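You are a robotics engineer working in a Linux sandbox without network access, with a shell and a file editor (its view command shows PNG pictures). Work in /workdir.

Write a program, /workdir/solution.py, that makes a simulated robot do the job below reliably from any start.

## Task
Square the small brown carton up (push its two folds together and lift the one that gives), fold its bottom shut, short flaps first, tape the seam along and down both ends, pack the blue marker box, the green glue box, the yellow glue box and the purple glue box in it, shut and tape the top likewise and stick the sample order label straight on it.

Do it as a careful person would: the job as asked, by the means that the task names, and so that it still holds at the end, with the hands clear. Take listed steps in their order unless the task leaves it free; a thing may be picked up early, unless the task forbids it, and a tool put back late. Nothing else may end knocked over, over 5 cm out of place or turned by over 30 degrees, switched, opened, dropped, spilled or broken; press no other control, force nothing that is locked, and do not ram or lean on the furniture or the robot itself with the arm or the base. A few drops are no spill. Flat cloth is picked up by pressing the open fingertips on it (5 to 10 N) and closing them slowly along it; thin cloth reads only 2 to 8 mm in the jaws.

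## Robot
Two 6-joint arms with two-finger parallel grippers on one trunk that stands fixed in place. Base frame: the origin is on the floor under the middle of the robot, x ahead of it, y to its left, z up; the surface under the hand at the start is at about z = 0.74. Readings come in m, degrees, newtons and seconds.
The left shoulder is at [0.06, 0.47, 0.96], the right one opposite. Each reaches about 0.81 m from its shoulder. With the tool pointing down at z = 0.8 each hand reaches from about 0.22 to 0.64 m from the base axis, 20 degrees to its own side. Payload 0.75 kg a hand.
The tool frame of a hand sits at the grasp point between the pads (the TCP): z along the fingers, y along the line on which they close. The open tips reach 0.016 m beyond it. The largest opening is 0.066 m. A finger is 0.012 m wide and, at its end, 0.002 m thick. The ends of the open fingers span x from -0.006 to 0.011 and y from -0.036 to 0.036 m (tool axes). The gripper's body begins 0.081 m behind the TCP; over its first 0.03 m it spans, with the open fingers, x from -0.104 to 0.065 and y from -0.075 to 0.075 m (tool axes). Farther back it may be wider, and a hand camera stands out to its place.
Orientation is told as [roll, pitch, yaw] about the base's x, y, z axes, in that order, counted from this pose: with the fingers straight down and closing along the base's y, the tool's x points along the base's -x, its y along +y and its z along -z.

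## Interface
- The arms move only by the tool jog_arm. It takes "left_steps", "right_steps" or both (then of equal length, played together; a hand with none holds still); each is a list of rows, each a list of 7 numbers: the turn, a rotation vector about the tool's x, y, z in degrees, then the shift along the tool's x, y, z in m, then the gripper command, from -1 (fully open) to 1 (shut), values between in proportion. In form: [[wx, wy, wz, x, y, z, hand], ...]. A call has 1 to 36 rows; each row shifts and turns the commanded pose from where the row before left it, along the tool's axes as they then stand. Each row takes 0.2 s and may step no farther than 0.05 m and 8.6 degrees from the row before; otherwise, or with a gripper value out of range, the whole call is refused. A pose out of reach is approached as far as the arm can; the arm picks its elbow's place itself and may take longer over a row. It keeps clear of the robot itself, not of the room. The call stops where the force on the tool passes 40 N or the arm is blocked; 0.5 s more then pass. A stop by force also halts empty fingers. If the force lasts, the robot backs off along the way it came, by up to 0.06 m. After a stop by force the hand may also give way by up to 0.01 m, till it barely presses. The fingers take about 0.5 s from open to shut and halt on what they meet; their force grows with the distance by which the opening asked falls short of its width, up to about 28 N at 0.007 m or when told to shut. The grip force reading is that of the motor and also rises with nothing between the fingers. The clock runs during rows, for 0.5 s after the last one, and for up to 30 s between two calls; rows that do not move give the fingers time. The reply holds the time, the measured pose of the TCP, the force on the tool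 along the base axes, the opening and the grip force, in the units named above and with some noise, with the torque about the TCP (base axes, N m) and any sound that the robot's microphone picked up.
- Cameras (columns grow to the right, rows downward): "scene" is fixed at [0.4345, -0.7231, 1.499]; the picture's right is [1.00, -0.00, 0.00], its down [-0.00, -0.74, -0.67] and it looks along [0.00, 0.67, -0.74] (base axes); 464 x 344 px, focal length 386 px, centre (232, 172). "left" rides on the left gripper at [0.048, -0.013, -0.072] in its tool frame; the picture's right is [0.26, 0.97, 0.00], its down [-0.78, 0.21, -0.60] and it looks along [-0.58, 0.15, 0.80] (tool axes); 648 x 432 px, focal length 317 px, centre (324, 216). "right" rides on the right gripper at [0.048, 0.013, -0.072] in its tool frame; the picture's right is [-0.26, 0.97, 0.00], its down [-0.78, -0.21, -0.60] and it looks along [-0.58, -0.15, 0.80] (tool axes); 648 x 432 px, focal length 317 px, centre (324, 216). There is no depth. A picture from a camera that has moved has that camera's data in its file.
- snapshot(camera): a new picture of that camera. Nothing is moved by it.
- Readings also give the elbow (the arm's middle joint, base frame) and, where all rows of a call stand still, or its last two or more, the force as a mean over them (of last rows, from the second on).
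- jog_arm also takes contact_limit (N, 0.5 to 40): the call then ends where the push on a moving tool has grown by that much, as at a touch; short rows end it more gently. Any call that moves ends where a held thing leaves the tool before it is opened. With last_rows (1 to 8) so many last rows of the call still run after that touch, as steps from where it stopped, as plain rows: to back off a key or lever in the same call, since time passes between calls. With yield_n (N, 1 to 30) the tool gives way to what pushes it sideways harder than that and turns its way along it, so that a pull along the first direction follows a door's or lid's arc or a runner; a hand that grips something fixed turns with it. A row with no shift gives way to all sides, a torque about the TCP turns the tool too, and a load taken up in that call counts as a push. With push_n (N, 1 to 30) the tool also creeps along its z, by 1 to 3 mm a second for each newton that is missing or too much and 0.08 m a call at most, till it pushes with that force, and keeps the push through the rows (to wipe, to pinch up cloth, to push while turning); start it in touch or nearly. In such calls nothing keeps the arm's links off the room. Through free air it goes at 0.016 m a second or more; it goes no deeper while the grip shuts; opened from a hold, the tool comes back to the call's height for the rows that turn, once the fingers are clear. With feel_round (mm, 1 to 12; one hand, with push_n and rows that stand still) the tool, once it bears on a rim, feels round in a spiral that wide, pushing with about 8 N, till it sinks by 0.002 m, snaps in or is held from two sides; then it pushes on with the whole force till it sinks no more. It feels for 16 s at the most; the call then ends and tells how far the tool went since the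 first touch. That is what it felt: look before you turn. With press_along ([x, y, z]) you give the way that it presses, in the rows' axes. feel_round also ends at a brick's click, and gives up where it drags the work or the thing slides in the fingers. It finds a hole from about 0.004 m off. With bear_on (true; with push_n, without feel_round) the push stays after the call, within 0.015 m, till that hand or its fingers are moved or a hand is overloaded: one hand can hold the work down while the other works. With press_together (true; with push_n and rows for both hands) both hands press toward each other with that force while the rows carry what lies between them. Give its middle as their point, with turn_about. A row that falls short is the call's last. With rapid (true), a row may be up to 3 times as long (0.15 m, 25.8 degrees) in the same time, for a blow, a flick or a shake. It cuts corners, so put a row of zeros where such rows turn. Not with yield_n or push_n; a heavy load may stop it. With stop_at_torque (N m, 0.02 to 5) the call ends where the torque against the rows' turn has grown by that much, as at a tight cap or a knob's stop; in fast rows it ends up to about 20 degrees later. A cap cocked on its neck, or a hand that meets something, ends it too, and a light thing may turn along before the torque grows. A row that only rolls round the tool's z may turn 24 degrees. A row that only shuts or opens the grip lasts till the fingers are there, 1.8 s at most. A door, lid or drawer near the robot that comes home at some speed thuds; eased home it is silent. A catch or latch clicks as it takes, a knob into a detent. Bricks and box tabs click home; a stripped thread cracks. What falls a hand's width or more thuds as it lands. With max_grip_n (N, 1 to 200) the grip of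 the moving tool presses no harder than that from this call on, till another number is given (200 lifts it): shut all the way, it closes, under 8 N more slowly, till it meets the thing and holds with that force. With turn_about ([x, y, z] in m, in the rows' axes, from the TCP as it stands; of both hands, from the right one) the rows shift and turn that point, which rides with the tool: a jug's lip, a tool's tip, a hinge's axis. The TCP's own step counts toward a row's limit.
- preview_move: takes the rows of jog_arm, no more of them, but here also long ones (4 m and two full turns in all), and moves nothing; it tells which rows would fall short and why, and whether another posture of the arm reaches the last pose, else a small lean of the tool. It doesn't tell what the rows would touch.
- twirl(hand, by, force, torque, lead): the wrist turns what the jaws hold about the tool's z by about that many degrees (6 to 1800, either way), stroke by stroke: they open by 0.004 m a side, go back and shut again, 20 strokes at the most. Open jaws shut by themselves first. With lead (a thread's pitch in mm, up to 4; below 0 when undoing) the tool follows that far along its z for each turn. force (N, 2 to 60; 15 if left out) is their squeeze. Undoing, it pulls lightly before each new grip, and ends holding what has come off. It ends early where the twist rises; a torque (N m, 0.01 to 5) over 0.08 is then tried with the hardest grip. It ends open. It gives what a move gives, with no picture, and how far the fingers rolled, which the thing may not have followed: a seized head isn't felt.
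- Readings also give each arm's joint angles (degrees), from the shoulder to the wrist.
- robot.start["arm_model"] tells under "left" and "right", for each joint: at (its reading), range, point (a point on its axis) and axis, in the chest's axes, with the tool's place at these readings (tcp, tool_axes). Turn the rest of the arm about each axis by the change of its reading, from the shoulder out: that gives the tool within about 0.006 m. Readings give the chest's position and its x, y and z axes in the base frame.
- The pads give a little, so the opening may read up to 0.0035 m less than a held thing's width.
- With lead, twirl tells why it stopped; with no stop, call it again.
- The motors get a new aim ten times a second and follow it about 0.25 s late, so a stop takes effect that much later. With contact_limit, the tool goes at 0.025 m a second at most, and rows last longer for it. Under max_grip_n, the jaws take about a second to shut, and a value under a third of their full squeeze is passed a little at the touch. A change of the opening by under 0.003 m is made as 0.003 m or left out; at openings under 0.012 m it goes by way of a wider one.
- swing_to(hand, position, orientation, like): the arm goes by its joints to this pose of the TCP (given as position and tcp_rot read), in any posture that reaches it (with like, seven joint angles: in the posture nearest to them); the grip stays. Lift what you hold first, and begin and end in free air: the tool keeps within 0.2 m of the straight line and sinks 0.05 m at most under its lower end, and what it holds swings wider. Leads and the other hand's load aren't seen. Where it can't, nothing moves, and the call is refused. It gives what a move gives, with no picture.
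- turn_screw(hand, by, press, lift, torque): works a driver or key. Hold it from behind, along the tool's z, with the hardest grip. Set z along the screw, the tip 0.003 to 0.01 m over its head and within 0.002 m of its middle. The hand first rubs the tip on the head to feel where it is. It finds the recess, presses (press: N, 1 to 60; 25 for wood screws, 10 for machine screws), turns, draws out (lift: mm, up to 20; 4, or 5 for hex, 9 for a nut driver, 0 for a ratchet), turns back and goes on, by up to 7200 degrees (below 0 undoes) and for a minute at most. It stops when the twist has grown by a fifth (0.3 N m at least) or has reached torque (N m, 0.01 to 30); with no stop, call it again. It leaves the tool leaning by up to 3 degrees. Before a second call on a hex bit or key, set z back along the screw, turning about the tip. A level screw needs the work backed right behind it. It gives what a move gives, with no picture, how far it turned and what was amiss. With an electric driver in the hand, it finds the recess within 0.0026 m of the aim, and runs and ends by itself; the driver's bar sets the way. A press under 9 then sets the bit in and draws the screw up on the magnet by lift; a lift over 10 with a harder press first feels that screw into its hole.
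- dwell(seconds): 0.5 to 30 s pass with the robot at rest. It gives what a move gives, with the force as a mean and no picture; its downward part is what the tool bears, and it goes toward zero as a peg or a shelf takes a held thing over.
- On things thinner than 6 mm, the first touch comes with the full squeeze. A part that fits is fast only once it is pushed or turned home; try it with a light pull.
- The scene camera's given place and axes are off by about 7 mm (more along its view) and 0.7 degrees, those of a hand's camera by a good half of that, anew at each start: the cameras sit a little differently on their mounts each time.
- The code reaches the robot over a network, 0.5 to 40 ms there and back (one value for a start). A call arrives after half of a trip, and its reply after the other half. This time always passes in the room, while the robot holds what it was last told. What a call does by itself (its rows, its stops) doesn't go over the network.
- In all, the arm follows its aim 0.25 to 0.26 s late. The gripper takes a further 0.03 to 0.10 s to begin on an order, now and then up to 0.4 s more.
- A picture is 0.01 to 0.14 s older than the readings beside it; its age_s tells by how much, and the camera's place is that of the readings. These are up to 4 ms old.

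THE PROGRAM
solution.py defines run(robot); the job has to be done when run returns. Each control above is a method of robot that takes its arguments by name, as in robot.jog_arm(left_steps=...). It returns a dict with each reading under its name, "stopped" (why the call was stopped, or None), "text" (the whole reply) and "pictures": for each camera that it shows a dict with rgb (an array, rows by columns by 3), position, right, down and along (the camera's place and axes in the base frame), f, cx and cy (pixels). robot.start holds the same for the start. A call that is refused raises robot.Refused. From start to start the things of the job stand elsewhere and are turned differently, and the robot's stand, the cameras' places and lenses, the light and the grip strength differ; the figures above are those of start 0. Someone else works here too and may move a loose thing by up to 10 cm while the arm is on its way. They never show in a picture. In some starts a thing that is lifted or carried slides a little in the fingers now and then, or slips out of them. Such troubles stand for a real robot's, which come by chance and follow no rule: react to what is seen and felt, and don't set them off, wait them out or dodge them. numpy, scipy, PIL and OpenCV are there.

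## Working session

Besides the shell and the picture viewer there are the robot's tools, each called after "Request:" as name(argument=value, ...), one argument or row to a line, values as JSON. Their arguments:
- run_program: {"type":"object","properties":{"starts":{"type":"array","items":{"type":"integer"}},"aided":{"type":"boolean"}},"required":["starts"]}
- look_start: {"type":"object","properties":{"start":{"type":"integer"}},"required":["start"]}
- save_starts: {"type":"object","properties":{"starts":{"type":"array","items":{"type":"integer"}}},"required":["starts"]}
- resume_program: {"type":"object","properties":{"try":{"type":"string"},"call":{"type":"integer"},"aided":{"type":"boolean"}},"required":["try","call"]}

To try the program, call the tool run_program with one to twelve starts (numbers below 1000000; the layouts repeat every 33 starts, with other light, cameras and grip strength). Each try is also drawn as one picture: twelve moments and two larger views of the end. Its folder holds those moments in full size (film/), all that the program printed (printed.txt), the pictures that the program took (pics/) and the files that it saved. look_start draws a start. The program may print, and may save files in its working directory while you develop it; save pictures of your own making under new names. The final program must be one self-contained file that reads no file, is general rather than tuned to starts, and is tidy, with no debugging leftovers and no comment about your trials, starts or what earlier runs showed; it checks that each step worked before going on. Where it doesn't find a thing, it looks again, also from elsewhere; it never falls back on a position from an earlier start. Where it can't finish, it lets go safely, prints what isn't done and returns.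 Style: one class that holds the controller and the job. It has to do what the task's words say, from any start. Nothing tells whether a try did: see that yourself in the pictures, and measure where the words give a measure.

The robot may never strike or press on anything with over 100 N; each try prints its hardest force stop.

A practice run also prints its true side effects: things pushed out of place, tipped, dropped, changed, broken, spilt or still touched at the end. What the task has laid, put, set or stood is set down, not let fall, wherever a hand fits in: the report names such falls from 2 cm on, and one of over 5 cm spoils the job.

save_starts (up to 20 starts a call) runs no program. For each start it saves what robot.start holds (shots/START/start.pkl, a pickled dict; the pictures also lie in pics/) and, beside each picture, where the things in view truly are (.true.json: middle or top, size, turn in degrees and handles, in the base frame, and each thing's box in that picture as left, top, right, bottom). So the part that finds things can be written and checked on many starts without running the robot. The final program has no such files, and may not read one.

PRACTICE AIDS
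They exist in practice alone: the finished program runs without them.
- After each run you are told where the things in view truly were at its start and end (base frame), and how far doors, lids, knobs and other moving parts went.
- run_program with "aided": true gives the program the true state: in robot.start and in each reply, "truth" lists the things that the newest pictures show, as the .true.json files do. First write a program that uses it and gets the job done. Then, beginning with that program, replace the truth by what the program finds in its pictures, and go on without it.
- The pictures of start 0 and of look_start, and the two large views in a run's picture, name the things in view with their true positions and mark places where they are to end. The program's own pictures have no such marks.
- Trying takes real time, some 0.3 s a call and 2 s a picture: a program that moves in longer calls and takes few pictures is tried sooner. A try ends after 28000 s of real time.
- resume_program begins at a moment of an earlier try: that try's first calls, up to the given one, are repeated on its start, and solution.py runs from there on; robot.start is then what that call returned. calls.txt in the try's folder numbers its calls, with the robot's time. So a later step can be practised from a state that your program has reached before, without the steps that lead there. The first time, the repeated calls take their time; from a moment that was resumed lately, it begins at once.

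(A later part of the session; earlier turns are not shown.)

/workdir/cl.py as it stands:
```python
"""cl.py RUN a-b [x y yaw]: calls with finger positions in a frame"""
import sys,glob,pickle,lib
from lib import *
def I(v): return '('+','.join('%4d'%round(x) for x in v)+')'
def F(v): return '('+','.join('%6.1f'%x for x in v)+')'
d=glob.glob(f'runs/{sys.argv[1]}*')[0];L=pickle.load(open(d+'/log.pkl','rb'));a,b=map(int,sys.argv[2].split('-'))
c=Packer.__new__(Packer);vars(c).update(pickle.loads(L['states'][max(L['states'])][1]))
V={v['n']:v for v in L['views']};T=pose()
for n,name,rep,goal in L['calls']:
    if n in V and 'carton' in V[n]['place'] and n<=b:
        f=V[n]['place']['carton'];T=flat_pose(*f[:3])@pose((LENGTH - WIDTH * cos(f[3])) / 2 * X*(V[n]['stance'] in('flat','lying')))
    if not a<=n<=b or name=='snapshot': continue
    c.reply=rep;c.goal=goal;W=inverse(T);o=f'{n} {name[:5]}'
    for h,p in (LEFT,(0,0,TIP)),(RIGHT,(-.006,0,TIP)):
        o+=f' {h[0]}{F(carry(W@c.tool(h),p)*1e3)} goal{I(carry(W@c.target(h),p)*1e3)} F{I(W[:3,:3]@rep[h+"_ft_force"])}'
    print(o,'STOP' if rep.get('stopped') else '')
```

```bash
cd /workdir && cat src/40_boxes.py; cat ed.py; cat dry.py; cat mk.py
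```

```text
    # ---- The boxes

    def pick(self, name, turn, tilt, roll=0., back=0.):
        """Take a box across its width, with the tool tilted along it. The box turns and rolls to fit the jaws."""
        def at(z):
            box = flat_pose(*self.place[name][:2], self.place[name][2] + turn, TABLE + z + abs(roll) / 3000)
            return {LEFT: box @ pose(size[2] / 2 * Z, rx(roll)) @ pose(-size[2] / 2 * Z) @ grasp}

        size, self.gap[LEFT] = BOXES[name], OPEN
        grasp = pose((-back, 0, size[2] - .004), pointing(X, tilt))
        self.park(RIGHT)
        self.reach(at(.1))
        self.confirm(name, LEFT)
        self.move(at(.045))
        self.settle(LEFT)
        self.confirm(name, LEFT)
        self.probe(at(0))
        self.grip({LEFT: 0}, force=15)
        self.expect(abs(self.opening(LEFT) - size[1]) < .006, f'the {name} box is not in the fingers')
        box = inverse(grasp)
        self.held[LEFT] = SimpleNamespace(name=name, pose=box, points=beads(cuboid(box, size, (size[2] / 2 + .004) * Z)),
                                          width=size[1], mass=.08, tip=TIP * Z)
        del self.world[name]
        self.move(at(.07))
        self.inspect(LEFT, [LEFT], .004)

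    def fetch(self, name):
        """Take a box in the way that suits its place in the carton."""
        self.perform(partial(self.pick, name), [(turn, PACKING[name][3], roll) for roll in (0, -10, 10) for turn in (0, 180)],
                     [LEFT], [name])

    def put(self, *figures):
        """Set the box in the hand down on the table, where it can be fetched from."""
        box = self.held[LEFT]
        low = flat_pose(*figures, TABLE + .001) @ inverse(box.pose)
        self.reach({LEFT: shifted(low, .07 * Z)})
        self.move({LEFT: low}, speed=.08)
        self.grip({LEFT: OPEN})
        self.held[LEFT] = None
        self.note(box.name, figures)
        self.shift({LEFT: .08 * Z})
        self.require(lambda: self.feasible(self.fetch, box.name), 'the box could not be taken up again')

    def tow(self, name, turn, tilt, *step):
        """Drag a box under two fingertips to where it can be taken."""
        def at(figures, z):
            return {LEFT: flat_pose(*figures, TABLE + BOXES[name][2] + z) @ tips(np.zeros(3), rz(turn) @ pointing(Y, tilt))}

        way, self.gap[LEFT] = np.linspace(self.place[name], self.place[name] + step, 5), OPEN
        self.reach(at(way[0], .08))
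        self.confirm(name, LEFT)
        self.move(at(way[0], .02))
        self.move(at(way[0], .002), speed=.03)
        self.press({LEFT: -5 * Z})
        self.move(*(at(figures, .002) for figures in way[1:]), speed=.03, turn=15)
        self.move(at(way[-1], .08), pushes={LEFT: 0 * Z})
        for figures in way[1:]:
            self.note(name, figures)
            self.require(lambda: self.nearness(name, ['table']) > .006, 'the box would touch something')
        self.require(lambda: distance(self.world[name][0], [self.table]).max() < .01, 'the box would come too near the edge')
        self.require(lambda: self.feasible(self.fetch, name), 'the box could not be taken up')
        self.watch(name, [LEFT])

    def put_aside(self, name):
        """Carry a box out of the zones. If it can only be taken awkwardly, rather drag it a little."""
        def free(figures):
            points = beads(resting_shape(name, figures)[name][0], .02)
            return (distance(points, self.zones).min() > .01 and distance(points, self.solids([name, 'table'])).min() > .022
                    and distance(points, [self.table]).max() == 0)

        def carry_off(*grasp):
            if grasp:
                self.pick(name, *grasp)
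            self.perform(self.put, spots, [LEFT])

        spots = sorted(product(np.arange(.22, .68, .02), np.arange(.16, .66, .02), (-90, -45, 0, 45, 90, 180)),
                       key=lambda f: np.hypot(f[0] - .3, f[1] - .55) + (f[2] % 90) / 1000)
        spots = list(filter(free, spots))
        grasps = product((0, 180, -15, 15, 165, 195, -25, 25, 155, 205), (10, -15, 25, -30, 35, 45), (0, -12, 12), (0, .025))
        drags = product((0, 180), (0, 9), np.arange(-2, 3) * .035, np.arange(-2, 3) * .035, (0, -30, 30))
        ways = [(2 * abs(wrap(g[0], 180)) + abs(g[1]) + 2 * abs(g[2]) + 500 * g[3], partial(carry_off, *g)) for g in grasps]
        ways += [(55 + 50 * norm(np.array(d[2:]) * (1, 1, .001)), partial(self.tow, name, *d)) for d in drags if any(d[2:])]
        if self.held[LEFT]:
            return carry_off()
        return self.perform(lambda _, way: way(), sorted(ways, key=lambda way: way[0]), [LEFT], [name])

    def make_room(self):
        """Clear the boxes out of the carton's way, and bring it to where it can be squared up."""
        def workable(figures, wary=0):
            self.wary, self.world = wary, {name: solids for name, solids in self.world.items() if name not in BOXES}
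            if np.any(figures != self.place['carton'][:3]):
                self.drag(figures)
            self.upend()

        here = self.place['carton'][:3]
        places = [here, *np.array(list(product(np.arange(.33, .5, .02), np.arange(-.13, .18, .02), (-90, -100, -80, -72, -64))))]
        places.sort(key=lambda f: norm((f - (.43, -.05, -90)) * [1, 1, .003]) - .04 * (f is here))
        goal = next((f for wary in (1, .4, 0) for f in places if self.feasible(workable, f, wary)), None)
        self.expect(goal is not None, 'there is no room to square the carton up')
        zones = [cuboid(flat_pose(*f), (.42, .285, .1)) for f in np.linspace(here, goal, 5)]
        zones += [cuboid(flat_pose(*goal), (.24, .15, .1), -.28 * X), cuboid(flat_pose(*goal), (.32, .5, .1), (-.085, -.1, 0)),
                  cuboid(flat_pose(*FILLING), (.14, .3, .1), .14 * Y), *disc(flat_pose(*FILLING), .175, .1, (0, 0, 0))]
        self.zones = zones
        for name in sorted(BOXES, key=lambda name: -self.place[name][1]) * 2:
            if distance(beads(self.world[name][0], .02), zones).min() < .002:
                self.put_aside(name)
        for k in range(4):
            here = self.place['carton'][:3]
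            if norm((here - goal) * [1, 1, .003]) < .02 and self.feasible(workable, here):
                return
            self.drag(goal + bool(k) * np.clip(goal - here, [-.005, -.005, -1], [.005, .005, 1]))
        raise Trouble('the carton does not slide into place')

    def pack(self, name):
        """Set a box into its place in the carton. If it lands on another one, take it out again and clear its place."""
        def lower(lean, turn):
            def at(z, y=0., more=0):
                box = floor @ pose((0, y, z), ry(-lean - more) @ rx(roll)) @ pose(-height * Z, rz(yaw + turn))
                return {LEFT: box @ inverse(held.pose)}

            held, height = self.held[LEFT], BOXES[name][2] - .004
            floor = flat_pose(*self.place['carton'][:3], TABLE + .005 + height + .023 * sin(roll)) @ pose(middle)
            off, up = -.03 if roll else .025, TABLE - floor[2, 3]
            self.reach(at(up + .26, off, 12))
            self.inspect(LEFT, [LEFT], .004)
            self.confirm('carton')
            way = [at(up + .26, off, 12), at(up + .19, off, 6), at(up + .13, off / 2)]
            self.move(*way[1:], at(min(.05, up + .12)), speed=.1)
            self.settle(LEFT)
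            self.move(at(0), speed=.03)
            if not earlier or (self.tool(LEFT) - self.target(LEFT))[2, 3] < .011 + .002 * self.failures['landing']:
                self.grip({LEFT: held.width + spare})
                self.held[LEFT] = None
                self.move(at(.012, -wider / 2), speed=.04, gaps={LEFT: held.width + spare + wider})
            self.move(at(min(.04, up + .12), -wider / 2), *way[::-1])

        middle, yaw, roll, _, spare = PACKING[name]
        wider, earlier = spare * bool(roll), {'purple': ['yellow'], 'green': ['yellow', 'purple']}.get(name, [])
        if name in self.world:
            if not self.feasible(self.fetch, name):
                self.put_aside(name)
            self.fetch(name)
        if self.held[LEFT]:
            leans = sorted((0, 3, 6, 9), key=lambda lean: abs(lean - 120 * middle[0]))
            self.perform(lower, product(leans, (0, 180) if roll else (0,)), [LEFT], ['carton'])
        if self.held[LEFT]:
            self.failures['landing'] += 1
            self.put_aside(name)
            for other in earlier:
                self.arrange(*MARKS[other][0])
            raise Trouble(f'the {name} box lands on another one')
        for marks in MARKS[name]:
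            self.arrange(*marks)
        del self.place[name]

    def shove(self, middle, edge, lean, turn):
        """Push the box that lies lengthwise against its wall, to leave room for those that lie crosswise."""
        def at(y, z, roll):
            R = ry(-lean) @ rx(roll) @ pointing(X, 0) @ rz(turn)
            return {LEFT: flat_pose(*self.place['carton'][:3]) @ tips(np.array([middle, y, z]), R)}

        start, self.gap[LEFT] = min(.005, edge - .012), 0
        self.reach(at(start, .24, 3))
        self.move(at(start, .06, 3))
        self.move(at(start, .02, 3), speed=.06)
        self.move(at(.034, .02, 12), speed=.03)
        self.move(at(.015, .03, 6), at(.005, .24, 3))

    def nudge(self, name, start, end, lean, turn):
        """Push a box along the carton, from one place of its middle to another. The fingers' taper meets its upper edge."""
        def at(x, up=0.):
            point = np.array([x, .042 - max(0, up - .04) / 6 if roll else -.008, z + up])
            R = rx(roll) @ pointing(side * X, lean - (side < 0) * 100 * max(0, up - .04)) @ rz(turn)
            return {LEFT: flat_pose(*self.place['carton'][:3]) @ tips(point, R)}

        middle, _, roll, *_ = PACKING[name]
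        side, z = np.sign(start - end), middle[2] + BOXES[name][2] - .005
        behind = side * (BOXES[name][0 if roll else 1] / 2 + .006 + .012 * sin(lean + 17) / cos(lean + 17))
        start, end = np.clip(start + behind + side * .012, -.1, .1), end + behind
        self.gap[LEFT] = .008 if roll else .056
        self.reach(at(.3 * start, .24 - z))
        self.move(at(.5 * start, .13 - z), at(start, .04), speed=.08)
        for x in start, end:
            self.move(at(x), speed=.03)
            self.require(lambda: self.clearance(LEFT, self.goal[LEFT]) > -.003, 'the hand would touch the carton')
            self.expect(self.tool(LEFT)[2, 3] < self.target(LEFT)[2, 3] + .009, 'the fingers do not get behind the box')
        self.move(at(end + side * .012, .03), at(.5 * start, .13 - z), at(.3 * start, .24 - z))

    def look_inside(self, name):
        """How far along the carton the middle of a packed box lies, and how far across it the box begins."""
        if self.rehearsal:
            return PACKING[name][0][0], PACKING[name][0][1] - BOXES[name][1] / 2
        self.gap[LEFT] = OPEN
        self.travel({LEFT: self.vantage(LEFT, self.rim()[:3, 3], np.array([-.02, .03, .33]))})
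        view, top = self.picture(LEFT), TABLE + .007 + PACKING[name][0][2] + BOXES[name][2]
        self.doubtful.add('carton')
        self.expect(self.recognise('carton', [view], 0, .55), 'the carton is not where it was')
        along, across, _ = patch(view, flat_pose(*self.place['carton'][:3], top), name).T
        if len(along) < 300:
            self.note(name, self.place['carton'][:3])
            raise Trouble(f'the {name} box is not in the carton')
        return np.percentile(along, [5, 95]).mean(), np.percentile(across, 2)

    def arrange(self, name, low, high):
        """Nudge a packed box till its middle lies between two marks. Then shove the one that lies lengthwise against its wall."""
        shoved = False
        for _ in range(1 if self.rehearsal else 5):
            (middle, edge), slack = self.look_inside(name), .002 * (self.failures['arrange', name] // 3)
            if not low - slack <= middle <= high + slack:
                self.perform(partial(self.nudge, name, middle, (low + high) / 2),
                             [(lean, turn) for turn in (180, 0) for lean in (12, 20, 28, 6, 34)], [LEFT], ['carton'])
                shoved = False
            elif PACKING[name][1] == 0 and not (shoved and edge > .025 - slack):
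                self.perform(partial(self.shove, middle, edge), product((0, 3, 6, 9), (0, 180)), [LEFT], ['carton'])
                shoved = True
            else:
                return
            self.failures['arrange', name] += 1
        self.expect(False, f'the {name} box does not get into its place')
import os
os.chdir('/workdir')
def sub(f,a,b):
    import glob
    f=glob.glob(f'src/{f}*')[0] if f[0].isdigit() else f
    s=open(f).read();assert s.count(a)==1,(f,s.count(a),a);open(f,'w').write(s.replace(a,b,1))
"""kinematic dry run of the whole job on layouts; everything goes as foreseen"""
import lib,sys,json,glob,pickle,time,traceback,os
from lib import *
np.set_printoptions(precision=3,suppress=True,linewidth=220)
def layout(s):
    T={}
    for f in glob.glob(f'shots/{s}/pics/*.true.json'):
        for t in json.load(open(f))['things']: T[t['name']]=t
    for f in glob.glob(f'runs/065_start{s}/views.pkl'): T.update(pickle.load(open(f,'rb'))[1])
    if os.path.exists('layouts.pkl'): T.update(pickle.load(open('layouts.pkl','rb')).get(s,{}).get('T',{}))
    return T
from t_v import truth
class D(Packer):
    def __init__(c,s):
        Packer.__init__(c,SimpleNamespace(start={h+k:v for h in HANDS for k,v in(('_tcp_rot',[0,0,0]),('_position',[0,0,0]),('_joint angles',[0]*7),('_finger_gap',.005))}))
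        c.goal={h:REST for h in HANDS};T=layout(s);c.why={};c.adrift={h:False for h in HANDS};c.moved=[]
        c.mount={h:pose([.048,-.013*SIDE[h],-.072],frame([-.58,.15*SIDE[h],.8],[.26*SIDE[h],.97,0])) for h in HANDS}
        for n in('carton','gun','label',*BOXES):
            try: f=truth(T,n)
            except (IndexError,KeyError):
                if n!='gun': raise Trouble('no '+n)
                f=np.array([.45,-.58,0])
            if n in('label','gun'): f[2]=wrap(f[2],180)
            c.note(n,np.r_[f,2,0,0,0,0] if n=='carton' else f)
        P=np.vstack([np.vstack(c.world[n]) for n in c.world if n in c.place and n!='gun'])
        dy=np.clip(c.place['carton'][1]+.085,-.1,.12)
        c.home=dict(c.place);c.table=block([P[:,0].min()-.03,-.7,0],[.8,max(P[:,1].max()+.01,.47),1]);c.world['leaflet']=[cuboid(flat_pose(max(.62,c.place['carton'][0]+.25),0,0)@pose(R=ry(35)),(.03,.5,.34),(.01,0,.17))]
        L=pickle.load(open('layouts.pkl','rb')).get(s) if os.path.exists('layouts.pkl') else None
        if os.path.exists(f'/tmp/sv{s}.pkl'): L=pickle.load(open(f'/tmp/sv{s}.pkl','rb'))
        if L: c.table=L['table'];c.world['leaflet']=L['world']['leaflet']
    def survey(c): pass
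    def call(c,*a,**k): pass
    def expect(c,good,t):
        if 'no room' in t and not good: raise Trouble(t)
    def joints(c,h): return c.goal[h]
    def tool(c,h): return c.target(h)
    def confirm(c,*a): pass
    def inspect(c,*a,**k): return True
    def find_label(c): c.park(RIGHT);return np.zeros(3)
    def look_inside(c,n):
        if not c.rehearsal: c.gap[LEFT]=OPEN;c.travel({LEFT:c.vantage(LEFT,c.rim()[:3,3],np.array([-.02,.03,.33]))})
        c.seen=getattr(c,'seen',0)+(not c.rehearsal)
        return .03 if c.seen>4 and n=='purple' else PACKING[n][0][0],.03 if c.seen>1 and not c.rehearsal else .0135
    def route(c,h,end,k):
        d=c.clearance(h,end)
        if d<.012: c.moved.append(f'T{c.title[:14]}{h[0]}{d*1e3:.0f}')
        return Packer.route(c,h,end,k)
    def picture(c,h): pass
    def align_scene(c): pass
    def feel_table(c): pass
    def recognise(c,*a): return True
    def slide(c,g):
        if not c.rehearsal: c.moved.append('slide'+c.title[:9]+str(np.round(g,3)))
        Packer.slide(c,g)
    def put_aside(c,n):
        if c.rehearsal: return Packer.put_aside(c,n)
        WHY.clear();c.moved.append('?'+n[0]+str(np.round(c.place[n],2)));Packer.put_aside(c,n);c.moved.pop();c.moved.append(n[0])
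    def pick(c,n,*g):
        if not c.rehearsal and (len(g)>3 and (g[0]%180 or g[2] or g[3] or not 0<g[1]<30)): c.moved.insert(0,n[0]+str(g).replace(' ',''))
        Packer.pick(c,n,*g)
    def tow(c,n,*g):
        if not c.rehearsal: c.moved.insert(0,'TOW'+n[0]+str(np.round(g,2)))
        Packer.tow(c,n,*g)
    def probe(c,m): c.move(m,speed=.08)
    def play(c,paths,hold=1,gaps=None,pushes=None,**o):
        if c.rehearsal: return c.imagine(paths,gaps or {})
        c.gap.update(gaps or {})
        for h in paths: c.goal[h]=paths[h][-1]
    def joints(c,h): return getattr(c,'goal',{h:REST})[h]
    def imagine(c,paths,gaps):
        try: Packer.imagine(c,paths,gaps)
        except Trouble as e:
            x=''
            for h in paths:
                q=np.array(paths[h])
                if h in str(e) and 'limits' in str(e): x='torque' if c.strength(h,q).min()<0 else str(np.round(q[np.minimum(leeway(q)-2.5,np.abs(q[:,4])-10).argmin()]))
                if h in str(e) and 'touch' in str(e):
                    ce,r=c.body(h,q);x=str({n:(float(round(d.min(),3)),int(d.min(0).argmin())-len(r)) for n in c.world if n not in c.touching for d in [distance(ce,c.world[n])-r] if d.min()<.001})
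            raise Trouble(str(e)+' '+x)
    def feasible(c,action,*v):
        def a(*v):
            try: action(*v)
            except Trouble as e:
                tb=[f for f in traceback.extract_tb(e.__traceback__) if f.filename.endswith('lib.py') and f.name not in('move','reach','travel','play','imagine','shift','perform','park','grip','press','insist','require')]
                if 'cannot get at' not in str(e): WHY.append((tb[-1].lineno if tb else 0,str(e),v,dict(c.flip)))
                raise
        return Packer.feasible(c,a,*v)
WHY=[]
SRC=open('lib.py').read().split('\n')
def go(s,verbose=6,start=None,stop=None):
    t0=time.time()
    try: c=D(s)
    except Trouble as e: return f'{s} {e}'
    o=f'{s:2d} '
    for title,step in c.steps().items():
        WHY.clear();c.title=title
        try: step()
        except Trouble as e:
            o+=f'{c.moved} FAIL {title}: {e}';seen=set()
            for l,w,v,fl in sorted(WHY,key=lambda w:-w[0]):
                if (l,w[:22]) not in seen and len(seen)<verbose: seen.add((l,w[:22]));o+=f'\n      {SRC[l-1].strip()[:70]} | {w} {list(fl.values())}'
            return o
        if title in('make room','fold the short bottom flaps','fold the short top flaps'): o+='%.2f,%.2f,%.0f '%tuple(c.place['carton'][:3])
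    return o+' '.join(c.moved)+' ok %.0fs'%(time.time()-t0)
if __name__=='__main__':
    from multiprocessing import Pool
    S=[int(a) for a in sys.argv[1:]] or range(33)
    with Pool(2) as p:
        ok=[]
        for o in p.imap(partial(go,verbose=6 if len(S)<4 else 2),S):
            if ' ok ' in o and len(S)>8 and 'slide' not in o and '(' not in o and 'TOW' not in o: ok.append(o[:2]+'/'+o.split()[-1])
            else: print(o,flush=True)
        print('ok',*ok)
"""mk.py final | lib | dev [from=RUN:STEP] [last=K] [v=K,K] [ex=FILE] [film=0] [keep=1]"""
import sys,pickle,base64,glob
src=''.join(open(f).read() for f in sorted(glob.glob('/workdir/src/[0-8]*.py')))
if sys.argv[1]=='final':
    open('/workdir/solution.py','w').write(src+open('/workdir/src/99_run.py').read());sys.exit()
open('/workdir/lib.py','w').write(src)
if sys.argv[1]=='lib': sys.exit()
o=dict(a.split('=') for a in sys.argv[2:]);st=None;first=0
if 'from' in o:
    r,k=o['from'].split(':');first=int(k);d=glob.glob(f'/workdir/runs/{r}*' if '_' not in r else f'/workdir/runs/{r}')[0]
    e=pickle.load(open(d+'/log.pkl','rb'))['states'][first];st=base64.b64encode(pickle.dumps(e));print('resume',d,'call',e[0])
open('/workdir/solution.py','w').write(src+open('/workdir/dev.py').read()+f"STATE={st!r}\nFIRST,LAST,VERBOSE,FILM,KEEP={first},{o.get('last',99)},[{o.get('v','')}],{o.get('film',1)},{o.get('keep',0)}\nTRIES={o.get('tries',3)};LENIENT={o.get('lenient',0)}\n"+(open(o['ex']).read() if 'ex' in o else ''))
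```

```bash
cd /workdir && cat src/20_plan.py src/30_see.py
```

```text
    # ---- Planning

    def body(self, hand, q):
        held = self.held[hand] or EMPTY
        return spheres(self.arm[hand], q, max(self.gap[hand], held.width), held.points)

    def solids(self, skip=()):
        return [solid for name, solids in self.world.items() if name not in skip for solid in solids]

    def nearness(self, name, skip):
        """How far a thing stays from the others."""
        return distance(np.vstack([beads(part) for part in self.world[name]]), self.solids([name, *skip])).min()

    def clearance(self, hand, q, skip=()):
        """How far the arm stays from itself and from the things in the room."""
        centres, radii = self.body(hand, q)
        own = between((centres[..., :-11, :], radii[:-11]), (centres[..., -8:, :], radii[-8:]))
        mounts = between((centres[..., :-8, :], radii[:-8]), MOUNTS)
        return np.min([(distance(centres, self.solids(skip)) - radii).min(-1), own, mounts], 0)

    def spacing(self, q):
        """How far the two arms stay from the distance at which the robot would stop them."""
        return between(*(self.body(h, q[h]) for h in HANDS)) - .015

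    def strength(self, hand, q):
        """How much of the shoulder's torque is left over, as a share of it."""
        T, axes, origins = chain(self.arm[hand], q)
        levers = np.stack([origins[..., 2, :], origins[..., 3, :], T[..., :3, 3]], -2) - origins[..., :1, :]
        weights = 9.81 * (ARM_MASSES + (self.held[hand] or EMPTY).mass * Z)
        return 1 - np.abs(np.sum(np.cross(weights @ levers, Z) * axes[..., 1, :], -1)) / SHOULDER_TORQUE

    def imagine(self, paths, gaps):
        """Go through a motion in thought, and object if it comes too near to a joint's end or to anything."""
        count = max(len(path) for path in paths.values())
        q = {h: np.array(paths.get(h, [self.goal[h]])) for h in HANDS}
        q = {h: path[np.minimum(np.arange(count), len(path) - 1)] for h, path in q.items()}
        self.gap.update(gaps)
        for hand in paths:
            spare = leeway(q[hand]) - 2, np.abs(q[hand][:, 4]) - 8, 50 * self.strength(hand, q[hand])
            if np.min(spare) < 2 * self.wary:
                raise Trouble(f'the {hand} arm would come to its limits')
            if self.clearance(hand, q[hand], (*self.touching, *['table'] * bool(self.wary))).min() < .001 + .005 * self.wary:
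                raise Trouble(f'the {hand} arm would touch something')
            self.goal[hand] = q[hand][-1]
        if self.spacing(q).min() < 0:
            raise Trouble('the arms would meet')

    def feasible(self, action, *variant):
        """Whether an action gets through its rehearsal."""
        state = vars(self)
        self.__dict__ = {key: value.copy() if isinstance(value, dict) else value for key, value in state.items()}
        self.rehearsal = True
        try:
            action(*variant)
            return True
        except Trouble:
            return False
        finally:
            self.__dict__ = state

    def perform(self, action, variants=((),), hands=HANDS, touching=()):
        """Do the first feasible variant of an action, with the wrists either way round. What has failed twice comes last."""
        before, name = (self.flip, self.touching), getattr(action, 'func', action).__name__
        variants = sorted(enumerate(variants), key=lambda pair: self.failures[name, pair[0]] // 2)
        try:
            for (k, variant), flips in product(variants, product((0, 1), repeat=len(hands))):
                self.flip, self.touching = {**before[0], **dict(zip(hands, flips))}, touching
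                if self.feasible(action, *variant):
                    self.doubtful = self.doubtful | set(touching)
                    self.failures[name, k] += 1
                    action(*variant)
                    self.failures[name, k] -= 1
                    return
            raise Trouble('the arms cannot get at it')
        finally:
            self.flip, self.touching = before

    def reach(self, mark):
        """Bring the tools to these poses through free air."""
        ends = {h: postures(self.arm[h], T)[self.flip[h]] for h, T in mark.items()}
        if min(leeway(q) for q in ends.values()) < 0:
            raise Trouble('the place is out of reach')
        self.travel(ends)

    def park(self, *hands):
        self.travel({h: REST for h in hands})

    def route(self, hand, end, scatter):
        """Joint angles that lead to a posture past everything and the other arm, or None."""
        def room(q):
            return np.min([self.clearance(hand, q), self.spacing({**self.goal, hand: q}), .02 + self.strength(hand, q) / 3], 0)

        def free(a, b):
            q = np.linspace(a, b, int(np.abs(b - a).max() / 2) + 2)
            return (room(q) > np.minimum(.025, (at_ends + norm(q[:, None] - ends) / 2000).min(1) - .003)).all()

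        arm, ends = self.arm[hand], np.array([self.goal[hand], end])
        at_ends = room(ends)
        if free(*ends):
            return [end]
        lifted = [nearest_posture(arm, shifted(T, far * way), q) for q, T in zip(ends, forward(arm, ends))
                  for far in (.04, .08, .14, .2) for way in (Z, -T[:3, 2], unit(Z - X + SIDE[hand] * Y))]
        share = np.clip(self.random.uniform(-.3, 1.3, (400, 1)), 0, 1)
        spread = scatter * self.random.normal(size=(400, 6)) * self.random.random((400, 1)) * [35, 25, 25, 40, 30, 40]
        nodes = np.clip(ends[0] + share * (ends[1] - ends[0]) + spread, JOINT_MIN + 4, JOINT_MAX - 4)
        nodes = np.vstack([nodes, REST] + [q for q in lifted if q is not None])
        nodes = np.vstack([ends, nodes[(room(nodes) > .03) & (leeway(nodes) > 3) & (np.abs(nodes[:, 4]) > 14)]])
        cost = norm((nodes[:, None] - nodes) * [1.5, 1.5, 1.2, .7, .7, .5]) ** 1.1 + 15
        for _ in range(600):
            after = csgraph.dijkstra(cost, indices=1, return_predecessors=True)[1]
            path = [0]
            while path[-1] >= 0:
                path.append(after[path[-1]])
            if path[-2] != 1:
                break
            legs = sorted(zip(path, path[1:-1]), key=min)
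            blocked = next(((a, b) for a, b in legs if not free(nodes[a], nodes[b])), None)
            if not blocked:
                return list(nodes[path[1:-1]])
            cost[blocked] = cost[blocked[::-1]] = 0
        return None

    def travel(self, ends):
        """Bring one arm or both to these postures through free air. An arm that is in the way goes to rest first."""
        if self.rehearsal:
            return self.imagine({h: [q] for h, q in ends.items()}, {})
        for _ in range(6):
            todo = [(h, q) for h, q in ends.items() if np.abs(self.goal[h] - q).max() > .01]
            if not todo:
                return None
            aside = [(OTHER[h], REST) for h, _ in todo if np.abs(self.goal[OTHER[h]] - REST).max() > .01]
            ways = ((h, self.route(h, q, scatter)) for scatter in (1, 2, .5, 1.5) for h, q in todo + aside
                    if self.spacing({**self.goal, h: q}) > -.005)
            hand, way = next((found for found in ways if found[1]), (None, None))
            if not way:
                break
            for q in way:
                self.sweep({hand: q})
                if np.abs(self.joints(hand) - q).max() > 20:
                    self.adopt(hand)
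                    break
            if self.adrift[hand] or apart(self.tool(hand), self.target(hand))[0] > .007:
                self.anchor(hand)
        raise Trouble('there is no free way for the arms')

    # ---- Seeing

    def shape(self, name, stance=None):
        return partial(carton_shape, stance or self.stance) if name == 'carton' else partial(resting_shape, name)

    def spread(self, name, stance=None):
        return np.array([.03, .03, 15] + LOOSENESS[stance or self.stance] * (name == 'carton'))

    def note(self, name, figures):
        """Keep where a thing is, and the room that it takes up."""
        self.place[name] = figures = np.array(figures, float)
        if name == 'gun':
            self.world[name] = gun_solids(resting(name, figures))
        elif name == 'label':
            self.world['feeder'] = [cuboid(flat_pose(*figures), FEEDER, (.025, 0, FEEDER[2] / 2))]
        if name != 'gun':
            self.world[name], = self.shape(name)(figures).values()

    def picture(self, camera):
        shot = self.call('snapshot', camera=camera)['pictures'][camera]
        told = pose(shot['position'], np.column_stack([shot['right'], shot['down'], shot['along']]))
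        view = SimpleNamespace(hand=camera, pose=told @ self.lens, rgb=np.ascontiguousarray(shot['rgb']), odds={}, fingers=[],
                               white=self.white.get(camera), f=shot['f'], centre=np.array([shot['cx'], shot['cy']]) - .5)
        if camera in HANDS:
            self.mount[camera], view.q = inverse(self.read(camera)) @ told, self.joints(camera)
            view.mount = inverse(forward(self.nominal[camera], view.q)) @ told
            view.pose = camera_pose(view, self.arm[camera])
            view.fingers = finger_outlines(view, self.tool(camera), self.opening(camera))
        return view

    def vantage(self, hand, point, offset):
        """A free posture in which the camera sees a point, clear of the fingers, from about this offset."""
        for nearer in np.arange(0, 1, .1):
            eye = point + offset + nearer * (SHOULDER[hand] + (.2, -.1 * SIDE[hand], .25) - point - offset)
            camera = pose(eye, frame(point - eye, X) @ rz(np.arange(0, 360, 15)) @ rx(-15))
            q = postures(self.arm[hand], camera @ inverse(self.mount[hand])).reshape(-1, 6)
            q = q[(leeway(q) > 6) & (np.abs(q[:, 4]) > 15)]
            q = q[self.clearance(hand, q) > .04] if len(q) else q
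            if len(q):
                return min(q, key=lambda p: np.abs(p - self.goal[hand]).sum() + np.abs(p - REST).sum())
        return REST

    def guesses(self, name, views, within):
        """Ways in which a thing may stand: as it was last or, failing that, otherwise and within this distance of there."""
        stance, figures = self.stance, self.place.get(name, np.array([.45, 0, -90 * (name == 'carton')]))
        if name in self.place:
            yield stance, figures
        if not within:
            return
        ways = [(stance, figures)]
        if name == 'carton':
            early = stance in ('flat', 'lying') or (stance == 'upended' and figures[[5, 7]].max() < 45)
            ways = ways[:name in self.place] + [(way, np.r_[figures[:3], shear, flaps * 2])
                                                for k, (way, shear, *flaps) in enumerate(STAGES) if way == stance or (early and k < 5)]
        floor = level(TABLE + .01)
        allowed = (norm(GRID - figures[:2]) < within) & (distance(floor, [self.table]) == 0)
        allowed &= distance(floor, self.solids((name, 'table', 'stand') + ('feeder',) * (name == 'label'))) > .01
        for stance, figures in ways:
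            for found in search(views, self.shape(name, stance), figures, allowed, 2 if name == 'carton' else 4):
                yield stance, found

    def recognise(self, name, views, within, least=.65):
        """Find a thing in pictures, with at least this share of its outline in place."""
        fits = []
        for stance, figures in self.guesses(name, views, within):
            found = fit(views, self.shape(name, stance), figures, self.spread(name, stance))
            if found.share > least and found.count > 25:
                fits.append((found, stance))
                if found.share > .85 and found.count > 40:
                    break
        if fits:
            found, self.stance = max(fits, key=lambda f: f[0].count * f[0].share ** 2)
            self.note(name, found.figures)
        return bool(fits)

    def watch(self, name, hands=HANDS):
        """Look at a thing from the sides, and from elsewhere if it isn't found there."""
        if self.rehearsal:
            return
        views, hands = [], [h for h in hands if not self.held[h]]
        self.park(*(h for h in HANDS if h not in hands))
        self.gap.update({h: OPEN for h in hands})
        for offset, within, least in ((-.08, .26, .33), .15, .72), ((-.2, .15, .4), .3, .65), ((.05, .3, .4), 2, .55):
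            point = np.mean(self.world[name], axis=(0, 1))
            self.travel({h: self.vantage(h, point, np.array(offset) * (1, SIDE[h], 1)) for h in hands})
            views += [self.picture(h) for h in hands]
            if self.recognise(name, views, within, least):
                self.align_scene()
                return
        raise Trouble(f'the {name} is not to be seen')

    def confirm(self, name, camera='scene'):
        """With the hands over a thing, see that it is still there. What was doubted in this step has been looked at anew."""
        if self.rehearsal:
            return None
        view, spread = self.picture(camera), self.spread(name)
        spread[3:] /= 10
        found = fit([view], self.shape(name), self.place[name], spread, .02)
        change = found.figures - self.place[name]
        there = found.wrong < found.count * (1 + (name == 'gun')) + 10 and norm(change[:2]) < .012 and abs(change[2]) < 6
        if not there and (name, camera) not in self.alarms:
            self.alarms.add((name, camera))
            self.doubtful.add(name)
            raise Trouble(f'the {name} is not where it was')
        if there and camera in HANDS and found.share > .8:
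            self.note(name, found.figures)
        return view

    def inspect(self, hand, cameras, slide, droop=.5, twist=.5):
        """See that a thing is still in the hand, and how it sits there now. Returns whether that could be made out."""
        def shape(figures):
            return dict(list(posed_shape(held.name, T @ screw(figures) @ held.pose).items())[:1])

        if self.rehearsal:
            return True
        held, T = self.held[hand], self.tool(hand)
        self.expect(abs(self.opening(hand) - held.width) < .007, f'the {held.name} is no longer in the fingers')
        views, spread = [self.picture(camera) for camera in cameras], np.array([slide, slide / 5, slide, droop, 5, twist])
        swings = (0, 7, 14, 21, -7, -14) if held.name == 'gun' else (0,)
        found = max((fit(views, shape, np.r_[0, 0, 0, 0, swing, 0.], spread, .015) for swing in swings), key=lambda f: f.count * f.share)
        seen = found.share > .45 and found.count > 30
        if seen:
            held.pose, held.points = screw(found.figures) @ held.pose, carry(screw(found.figures), held.points)
        return seen

    def align_scene(self):
        """Make the scene camera agree with the hands' cameras on where the things are."""
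        view = self.picture('scene')
        view.white = self.white.setdefault('scene', white_balance([view]))
        shapes = [self.shape(name)(self.place[name]) for name in self.place if name in self.world and name != 'label']
        self.lens = self.lens @ correction(view, shapes)

    def survey(self):
        """Tour the table with both cameras, work out the arms' errors from what they see, and find the things."""
        tour = SURVEY + self.random.normal(0, 2, SURVEY.shape) * bool(self.white)
        self.travel({h: tour[0] for h in HANDS})
        views = []
        for q in tour:
            self.sweep({h: q for h in HANDS})
            views += [self.picture(h) for h in HANDS]
        self.white = {h: white_balance([view for view in views if view.hand == h]) for h in HANDS}
        pairs, rays = shared_points(views)
        arms = calibration(views, pairs, rays)
        self.expect(arms, 'the pictures do not fit together')
        self.arm, self.place = arms, {}
        self.world = {name: self.world[name] for name in ('table', 'stand')}
        for view in views:
            view.white, view.pose = self.white[view.hand], camera_pose(view, arms[view.hand])
        self.world['leaflet'] = leaflet_solids(triangulated(views, pairs, rays))
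        self.table = table_top(views)
        for name in 'carton', 'gun', 'label', *BOXES:
            self.expect(self.recognise(name, views, 2, .55), f'the {name} is not to be seen')
        motion = levelling(views, [(self.shape(name), self.place[name]) for name in ('gun', *BOXES)])
        for hand in HANDS:
            arms[hand].base = motion @ arms[hand].base
        for view in views:
            view.pose = motion @ view.pose
        for name in self.place:
            self.recognise(name, views, 0, .55)
        self.home = dict(self.place)
        self.align_scene()
        self.world['beside'] = [block([0, self.table[:, 1].max() + .03, 0], [2, 2, .8])]
```

```bash
cd /workdir && ls runs/128_start317 | head; sed -n 1,60p runs/128_start317/printed.txt | cut -c1-220; python3 cl.py 128_start317 80-100 | cut -c1-260; cat dev.py | head -120
```

```text
calls.txt
film
film.png
log.pkl
out.txt
pics
printed.txt
solution.py
80 jog_a l(-257.1,   1.8,  68.6) goal(-256,   0,  71) F(   0,   1,   2) r( 132.0,-124.0, 265.7) goal( 131,-126, 269) F(  -2,   4,   0) 
81 jog_a l(-257.6,   1.1,  67.9) goal(-256,   0,  71) F(   0,   1,   2) r( 183.7,   0.2,  79.5) goal( 182,   0,  79) F(   1,  -6,   2) 
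83 jog_a l(-257.0,   1.5,   0.9) goal(-256,   0,   5) F(  -1,  -3,   4) r( 184.0,  -0.9,  13.0) goal( 182,   0,  13) F(   1,  -5,   3) 
84 jog_a l(-256.6,   1.1,   1.0) goal(-256,   0,   3) F(  -4,  -4,  10) r( 184.0,  -0.4,  11.1) goal( 182,   0,  11) F(   1,  -6,   3) 
85 jog_a l(-256.5,   1.2,   1.0) goal(-256,   0,   3) F(  -4,  -4,  10) r( 184.1,  -0.5,   9.3) goal( 182,   0,   9) F(   2,  -6,   2) 
86 jog_a l(-256.5,   1.3,   1.0) goal(-256,   0,   3) F(  -4,  -5,  10) r( 184.1,   0.4,   9.0) goal( 182,   0,   7) F(   2,  -7,   3) 
87 jog_a l(-256.4,   1.4,   1.0) goal(-256,   0,   3) F(  -5,  -5,  10) r( 184.0,  -0.1,   9.1) goal( 182,   0,   9) F(  -1,   4,  -3) 
88 jog_a l(-248.8,   2.6,   1.8) goal(-249,   0,   5) F(  -1,   0,  -3) r( 184.0,  -0.1,   9.3) goal( 182,   0,   9) F(  -1,   4,  -1) 
89 jog_a l(-239.8,   2.1,   3.4) goal(-240,   0,   7) F(  -2,  -2,  -2) r( 184.1,  -0.0,   9.5) goal( 182,   0,   9) F(  -1,   4,  -1) 
90 jog_a l(-231.9,   0.7,   3.7) goal(-231,   0,   7) F(  -2,  -2,   2) r( 183.7,  -0.1,   9.5) goal( 182,   0,   9) F(   0,   4,  -2) 
91 jog_a l(-223.1,   0.8,   3.4) goal(-222,   0,   7) F(  -3,  -1,   3) r( 183.9,  -0.1,   9.6) goal( 182,   0,   9) F(  -1,   3,  -2) 
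92 jog_a l(-222.4,   1.4,   3.5) goal(-222,   0,   5) F(  -5,  -2,   8) r( 184.8,   0.3,   9.8) goal( 182,   0,   9) F(   0,   4,  -1) 
93 jog_a l(-222.4,   1.6,   3.5) goal(-222,   0,   5) F(  -8,  -3,  10) r( 182.6,   2.4,  28.4) goal( 170,   0,  35) F(   6,   5,  -3) 
94 jog_a l(-222.4,   1.7,   3.4) goal(-222,   0,   5) F( -10,  -3,  12) r( 180.2,   4.3,  49.9) goal( 163,   0,  58) F(   9,  -1,  -3) 
95 jog_a l(-222.4,   1.8,   3.4) goal(-222,   0,   5) F(  -7,  -1,   8) r( 170.5,   5.7,  72.6) goal( 155,   0,  77) F(   9,   0,  -2) 
96 jog_a l(-176.7,   2.8,   1.4) goal(-176,   3,   1) F(   0,   0,   2) r( 159.3,   6.4, 146.4) goal( 159,   6, 146) F(   1,   5,   1) STOP
97 jog_a l(-171.4,   3.0,   7.8) goal(-176,   3,   1) F(   2,  -4,  12) r( 165.2,   9.4, 147.3) goal( 159,   6, 146) F(   4,   2,   5) 
98 jog_a l(-171.3,   2.9,   7.9) goal(-176,   3,   1) F(   2,  -5,  11) r( 165.3,   9.4, 147.3) goal( 159,   6, 146) F(   5,   2,   5) 
99 jog_a l(-194.3,   0.5,  27.4) goal(-191,   3,  30) F(   0,   3,  -6) r( 161.8,   7.4, 147.2) goal( 159,   6, 146) F(   1,   1,   1) 
100 jog_a l(-194.3,   3.3,  67.0) goal(-191,   3,  70) F(  -1,   4,  -6) r( 161.8,   7.1, 146.8) goal( 159,   6, 146) F(   1,   1,   1) 


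import pickle,base64,traceback,time
np.set_printoptions(precision=3,suppress=True,linewidth=200)
_out=open('out.txt','w')
def print(*a): _out.write(' '.join(str(x) for x in a)[:400 if 'Trying' not in a[0] else 130]+'\n');_out.flush()
def I(v): return '('+','.join(str(int(round(x))) for x in v)+')'
LOG=SimpleNamespace(n=0,T={},states={},views=[],step=0,calls=[],film=[],fits=[])
def true_place(T,n,stance):
    try:
        if n=='carton':
            P={k[19:]:t for k,t in T.items() if k.startswith('small brown carton')};t=P['']
            if stance=='flat': return np.r_[(np.array(t['centre'])+rz(t['yaw'])@X*.085)[:2],t['yaw']]
            W={k:np.array(P[k+' wall']['centre']) for k in('left','right','back') if k+' wall' in P};o=np.array(t['centre'])
            if 'back' in W: return np.r_[((o+W['back'])/2)[:2],t['yaw']]
            return None
        t=[T[k] for k in T if {'label':'order label','gun':'tape gun','blue':'blue marker'}.get(n,n) in k][0]
        return np.r_[t['centre'][:2],t['yaw']+(90 if n=='label' else 0)]
    except (KeyError,IndexError): return None
class Dev(Packer):
    def call(s,name,**a):
        if s.rehearsal: return None
        s.robot.last={'text':'','stopped':'refused'}
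        try: return Packer.call(s,name,**a)
        finally: s.log(name,s.robot.last)
    def log(s,name,r):
        LOG.n+=1
        if name=='snapshot': LOG.now={t['name']:t for t in r.get('truth',[])};LOG.T.update(LOG.now)
        LOG.calls.append((LOG.n,name,{k:v for k,v in s.reply.items() if k not in('pictures','text','truth')},dict(s.goal)))
        if r.get('stopped'): print('STOP',LOG.n,r['stopped'][:110])
        if 'short by' in r['text']: print('SHORT',LOG.n,[l[:200] for l in r['text'].split('\n') if 'short by' in l])
        h=[l[:60] for l in r['text'].split('\n') if l.startswith('heard')]
        if h: print('   ',LOG.n,*h)
    def picture(s,hand):
        v=Packer.picture(s,hand)
        if LOG.step or KEEP: LOG.views.append(dict(vars(v),odds={},rgb=cv2.imencode('.png',v.rgb)[1],n=LOG.n,step=LOG.step,truth=LOG.now,tool={h:s.tool(h) for h in HANDS},place=dict(s.place),stance=s.stance,held=dict(s.held)))
        return v
    def recognise(s,name,views,within,*a):
        b=s.place.get(name);LOG.fits=[];ok=Packer.recognise(s,name,views,within,*a);f=s.place.get(name);t=true_place(LOG.T,name,s.stance)
        if (LOG.step and (within or name!='carton')) or not ok: print('  see',LOG.n,name,'' if ok else 'NOT',*([] if f is None else [I(np.r_[f[:2]*1e3,f[2:]]),'' if b is None else 'moved'+I(np.r_[(f-b)[:2]*1e3,f[2]-b[2]]),'' if t is None else 'err'+I(np.r_[(f[:2]-t[:2])*1e3,wrap(f[2]-t[2],180)])]),*['%.2f %d'%(x.share,x.count) for x in sorted(LOG.fits,key=lambda x:-x.share)[:2]],*[s.stance,len(LOG.fits)]*(len(LOG.fits)>1))
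        return ok
    def find_label(s):
        if s.rehearsal: return Packer.find_label(s)
        f=Packer.find_label(s);print('  label',None if f is None else I(f*[1e3,1e3,1]),'%.2f %d'%(LOG.fits[-1].share,LOG.fits[-1].count));return f
    def inspect(s,*h,**k):
        LOG.fits=[];ok=Packer.inspect(s,*h,**k)
        if LOG.fits:
            f=max(LOG.fits,key=lambda f:f.count*f.share);o='';t=LOG.T.get('blue tape gun')
            if t and s.held[h[0]].name=='gun':
                W=inverse(s.tool(RIGHT)@s.held[RIGHT].pose);a,b=carry(W,t['centre']),carry(W,t['handles'][0])-(-.094,-.017,0);o='true roller'+I((a+1.5*(a-b)*[0,1,1])*1e3)+' centre'+I(a*1e3)
            print('  inspect',LOG.n,I(f.figures*[1e3,1e3,1e3,1,1,1]),'%.2f %d'%(f.share,f.count),o)
        return ok
    def confirm(s,*a):
        try:
            LOG.fits=[];b=s.place[a[0]]
            try: return Packer.confirm(s,*a)
            finally:
                for f in LOG.fits: print('  conf',LOG.n,a[0],I((f.figures-b)[:3]*[1e3,1e3,1]),f.count,f.wrong)
        except Trouble as e:
            if not LENIENT: raise
            print('  (would stop)',e)
    def look_inside(s,n):
        if s.rehearsal: return Packer.look_inside(s,n)
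        u=9,9
        try: u=Packer.look_inside(s,n);return u
        finally:
            f=true_place(LOG.T,'carton','upright');o=f'  inside {n[0]}={u[0]*1e3:.0f},{u[1]*1e3:.0f}'
            for b in BOXES:
                t=[t for k,t in LOG.now.items() if k.startswith(b) and 'box' in k]
                if t and f is not None and b not in s.world: f[2]=wrap(f[2],180);o+=' '+b[0]+I(np.r_[carry(inverse(flat_pose(*f)),t[0]['centre'])*1e3,wrap(t[0]['yaw']-f[2],180),t[0]['tilt']])
            print(o)
    def cstr(s):
        o=''
        for t in sorted(LOG.now.values(),key=lambda t:t['name']):
            n=t['name']
            if n=='small brown carton': o=f"B{I(np.array(t['centre'])*1e3)} y{t['yaw']:.0f} t{t['tilt']} "+o
            elif 'now' in t and (abs(t['now'])>2.5) and 'back wall' not in n and 'right wall' not in n: o+=''.join(w[0] for w in n.split()[3:] if w!='flap').upper()+f"{t['now']:.0f} "
        return o
    def tell(s,tag='',hands=HANDS,snap=True):
        if s.rehearsal: return
        if snap: LOG.film.append((LOG.n+1,LOG.step,cv2.imencode('.jpg',s.call('snapshot',camera='scene')['pictures']['scene']['rgb'])[1]))
        o=f'[{LOG.n}] {tag} '
        for h in hands: o+=f"{h[0].upper()}{I(s.tool(h)[:3,3]*1e3)} e{I((s.tool(h)-s.target(h))[:3,3]*1e3)} F{I(s.reply[h+'_ft_force'])} g{s.opening(h)*1e3:.0f}| "
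        if snap and getattr(s.held[RIGHT],'name','')=='gun' and RIGHT in hands and 'blue tape gun' in LOG.now:
            t=LOG.now['blue tape gun'];T=s.tool(RIGHT);y=T[:3,1]*np.sign(s.held[RIGHT].pose[1,1]);d=np.array(t['centre'])-t['handles'][0];x=unit(d-y*(d@y))
            G=pose(t['centre'],np.c_[x,y,np.cross(x,y)])@pose(R=rz(np.degrees(np.arcsin(d@y/norm(d))-np.arcsin(.017/norm(d)))));W=inverse(s.rim()@pose(.002*Z))
            o+='roller'+I(carry(W@G,ROLLER)*1e3)+' model'+I(carry(W@T@s.held[RIGHT].pose,ROLLER)*1e3)+' '
        print(o+(s.cstr() if snap else ''))
    def move(s,*marks,**o):
        try: Packer.move(s,*marks,**o)
        finally:
            if LOG.step in VERBOSE and not s.rehearsal: s.tell('',[h for h in HANDS if any(h in m for m in marks)])
    def follow(s,*a):
        f=Packer.follow(s,*a);s.tell(f'follow {f*1e3:.0f}',[RIGHT]);return f
    def route(s,h,end,k):
        c=s.clearance(h,end)
        if c<.012: print('  tight',h,'%.0f'%(c*1e3))
        return Packer.route(s,h,end,k)
    def perform(s,action,variants=((),),hands=HANDS,touching=()):
        def told(*v):
            a,w=(v[1].func,v[1].args) if v and isinstance(v[-1],partial) else (action,v)
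            if not s.rehearsal: print('  do',getattr(a,'__name__',None) or a.func.__name__,str([x if isinstance(x,(str,int)) else round(float(x),3) for x in w if np.isscalar(x)]),[s.flip[h] for h in hands])
            return action(*v)
        return Packer.perform(s,told,variants,hands,touching)
    def attempt(s,title,step):
        if title not in s.steps(): return Packer.attempt(s,title,step)
        k=list(s.steps()).index(title)
        if k<FIRST: return True

        LOG.step=k;LOG.states[k]=(LOG.n,pickle.dumps({k:v for k,v in vars(s).items() if k not in('robot','reply')}),pickle.dumps(LOG.T))
        if k>LAST: raise KeyboardInterrupt
        print(f'== {k} {title} n{LOG.n} t{s.reply["time"]:.0f}')
        try: return Packer.attempt(s,title,step)
        finally:
            if FILM: s.tell('end',[])
_fit=fit
def fit(*a,**k):
    f=_fit(*a,**k);LOG.fits.append(f);return f
class Proxy:
    def __init__(s,r): s.r=r;s.start=r.start;s.Refused=r.Refused
```

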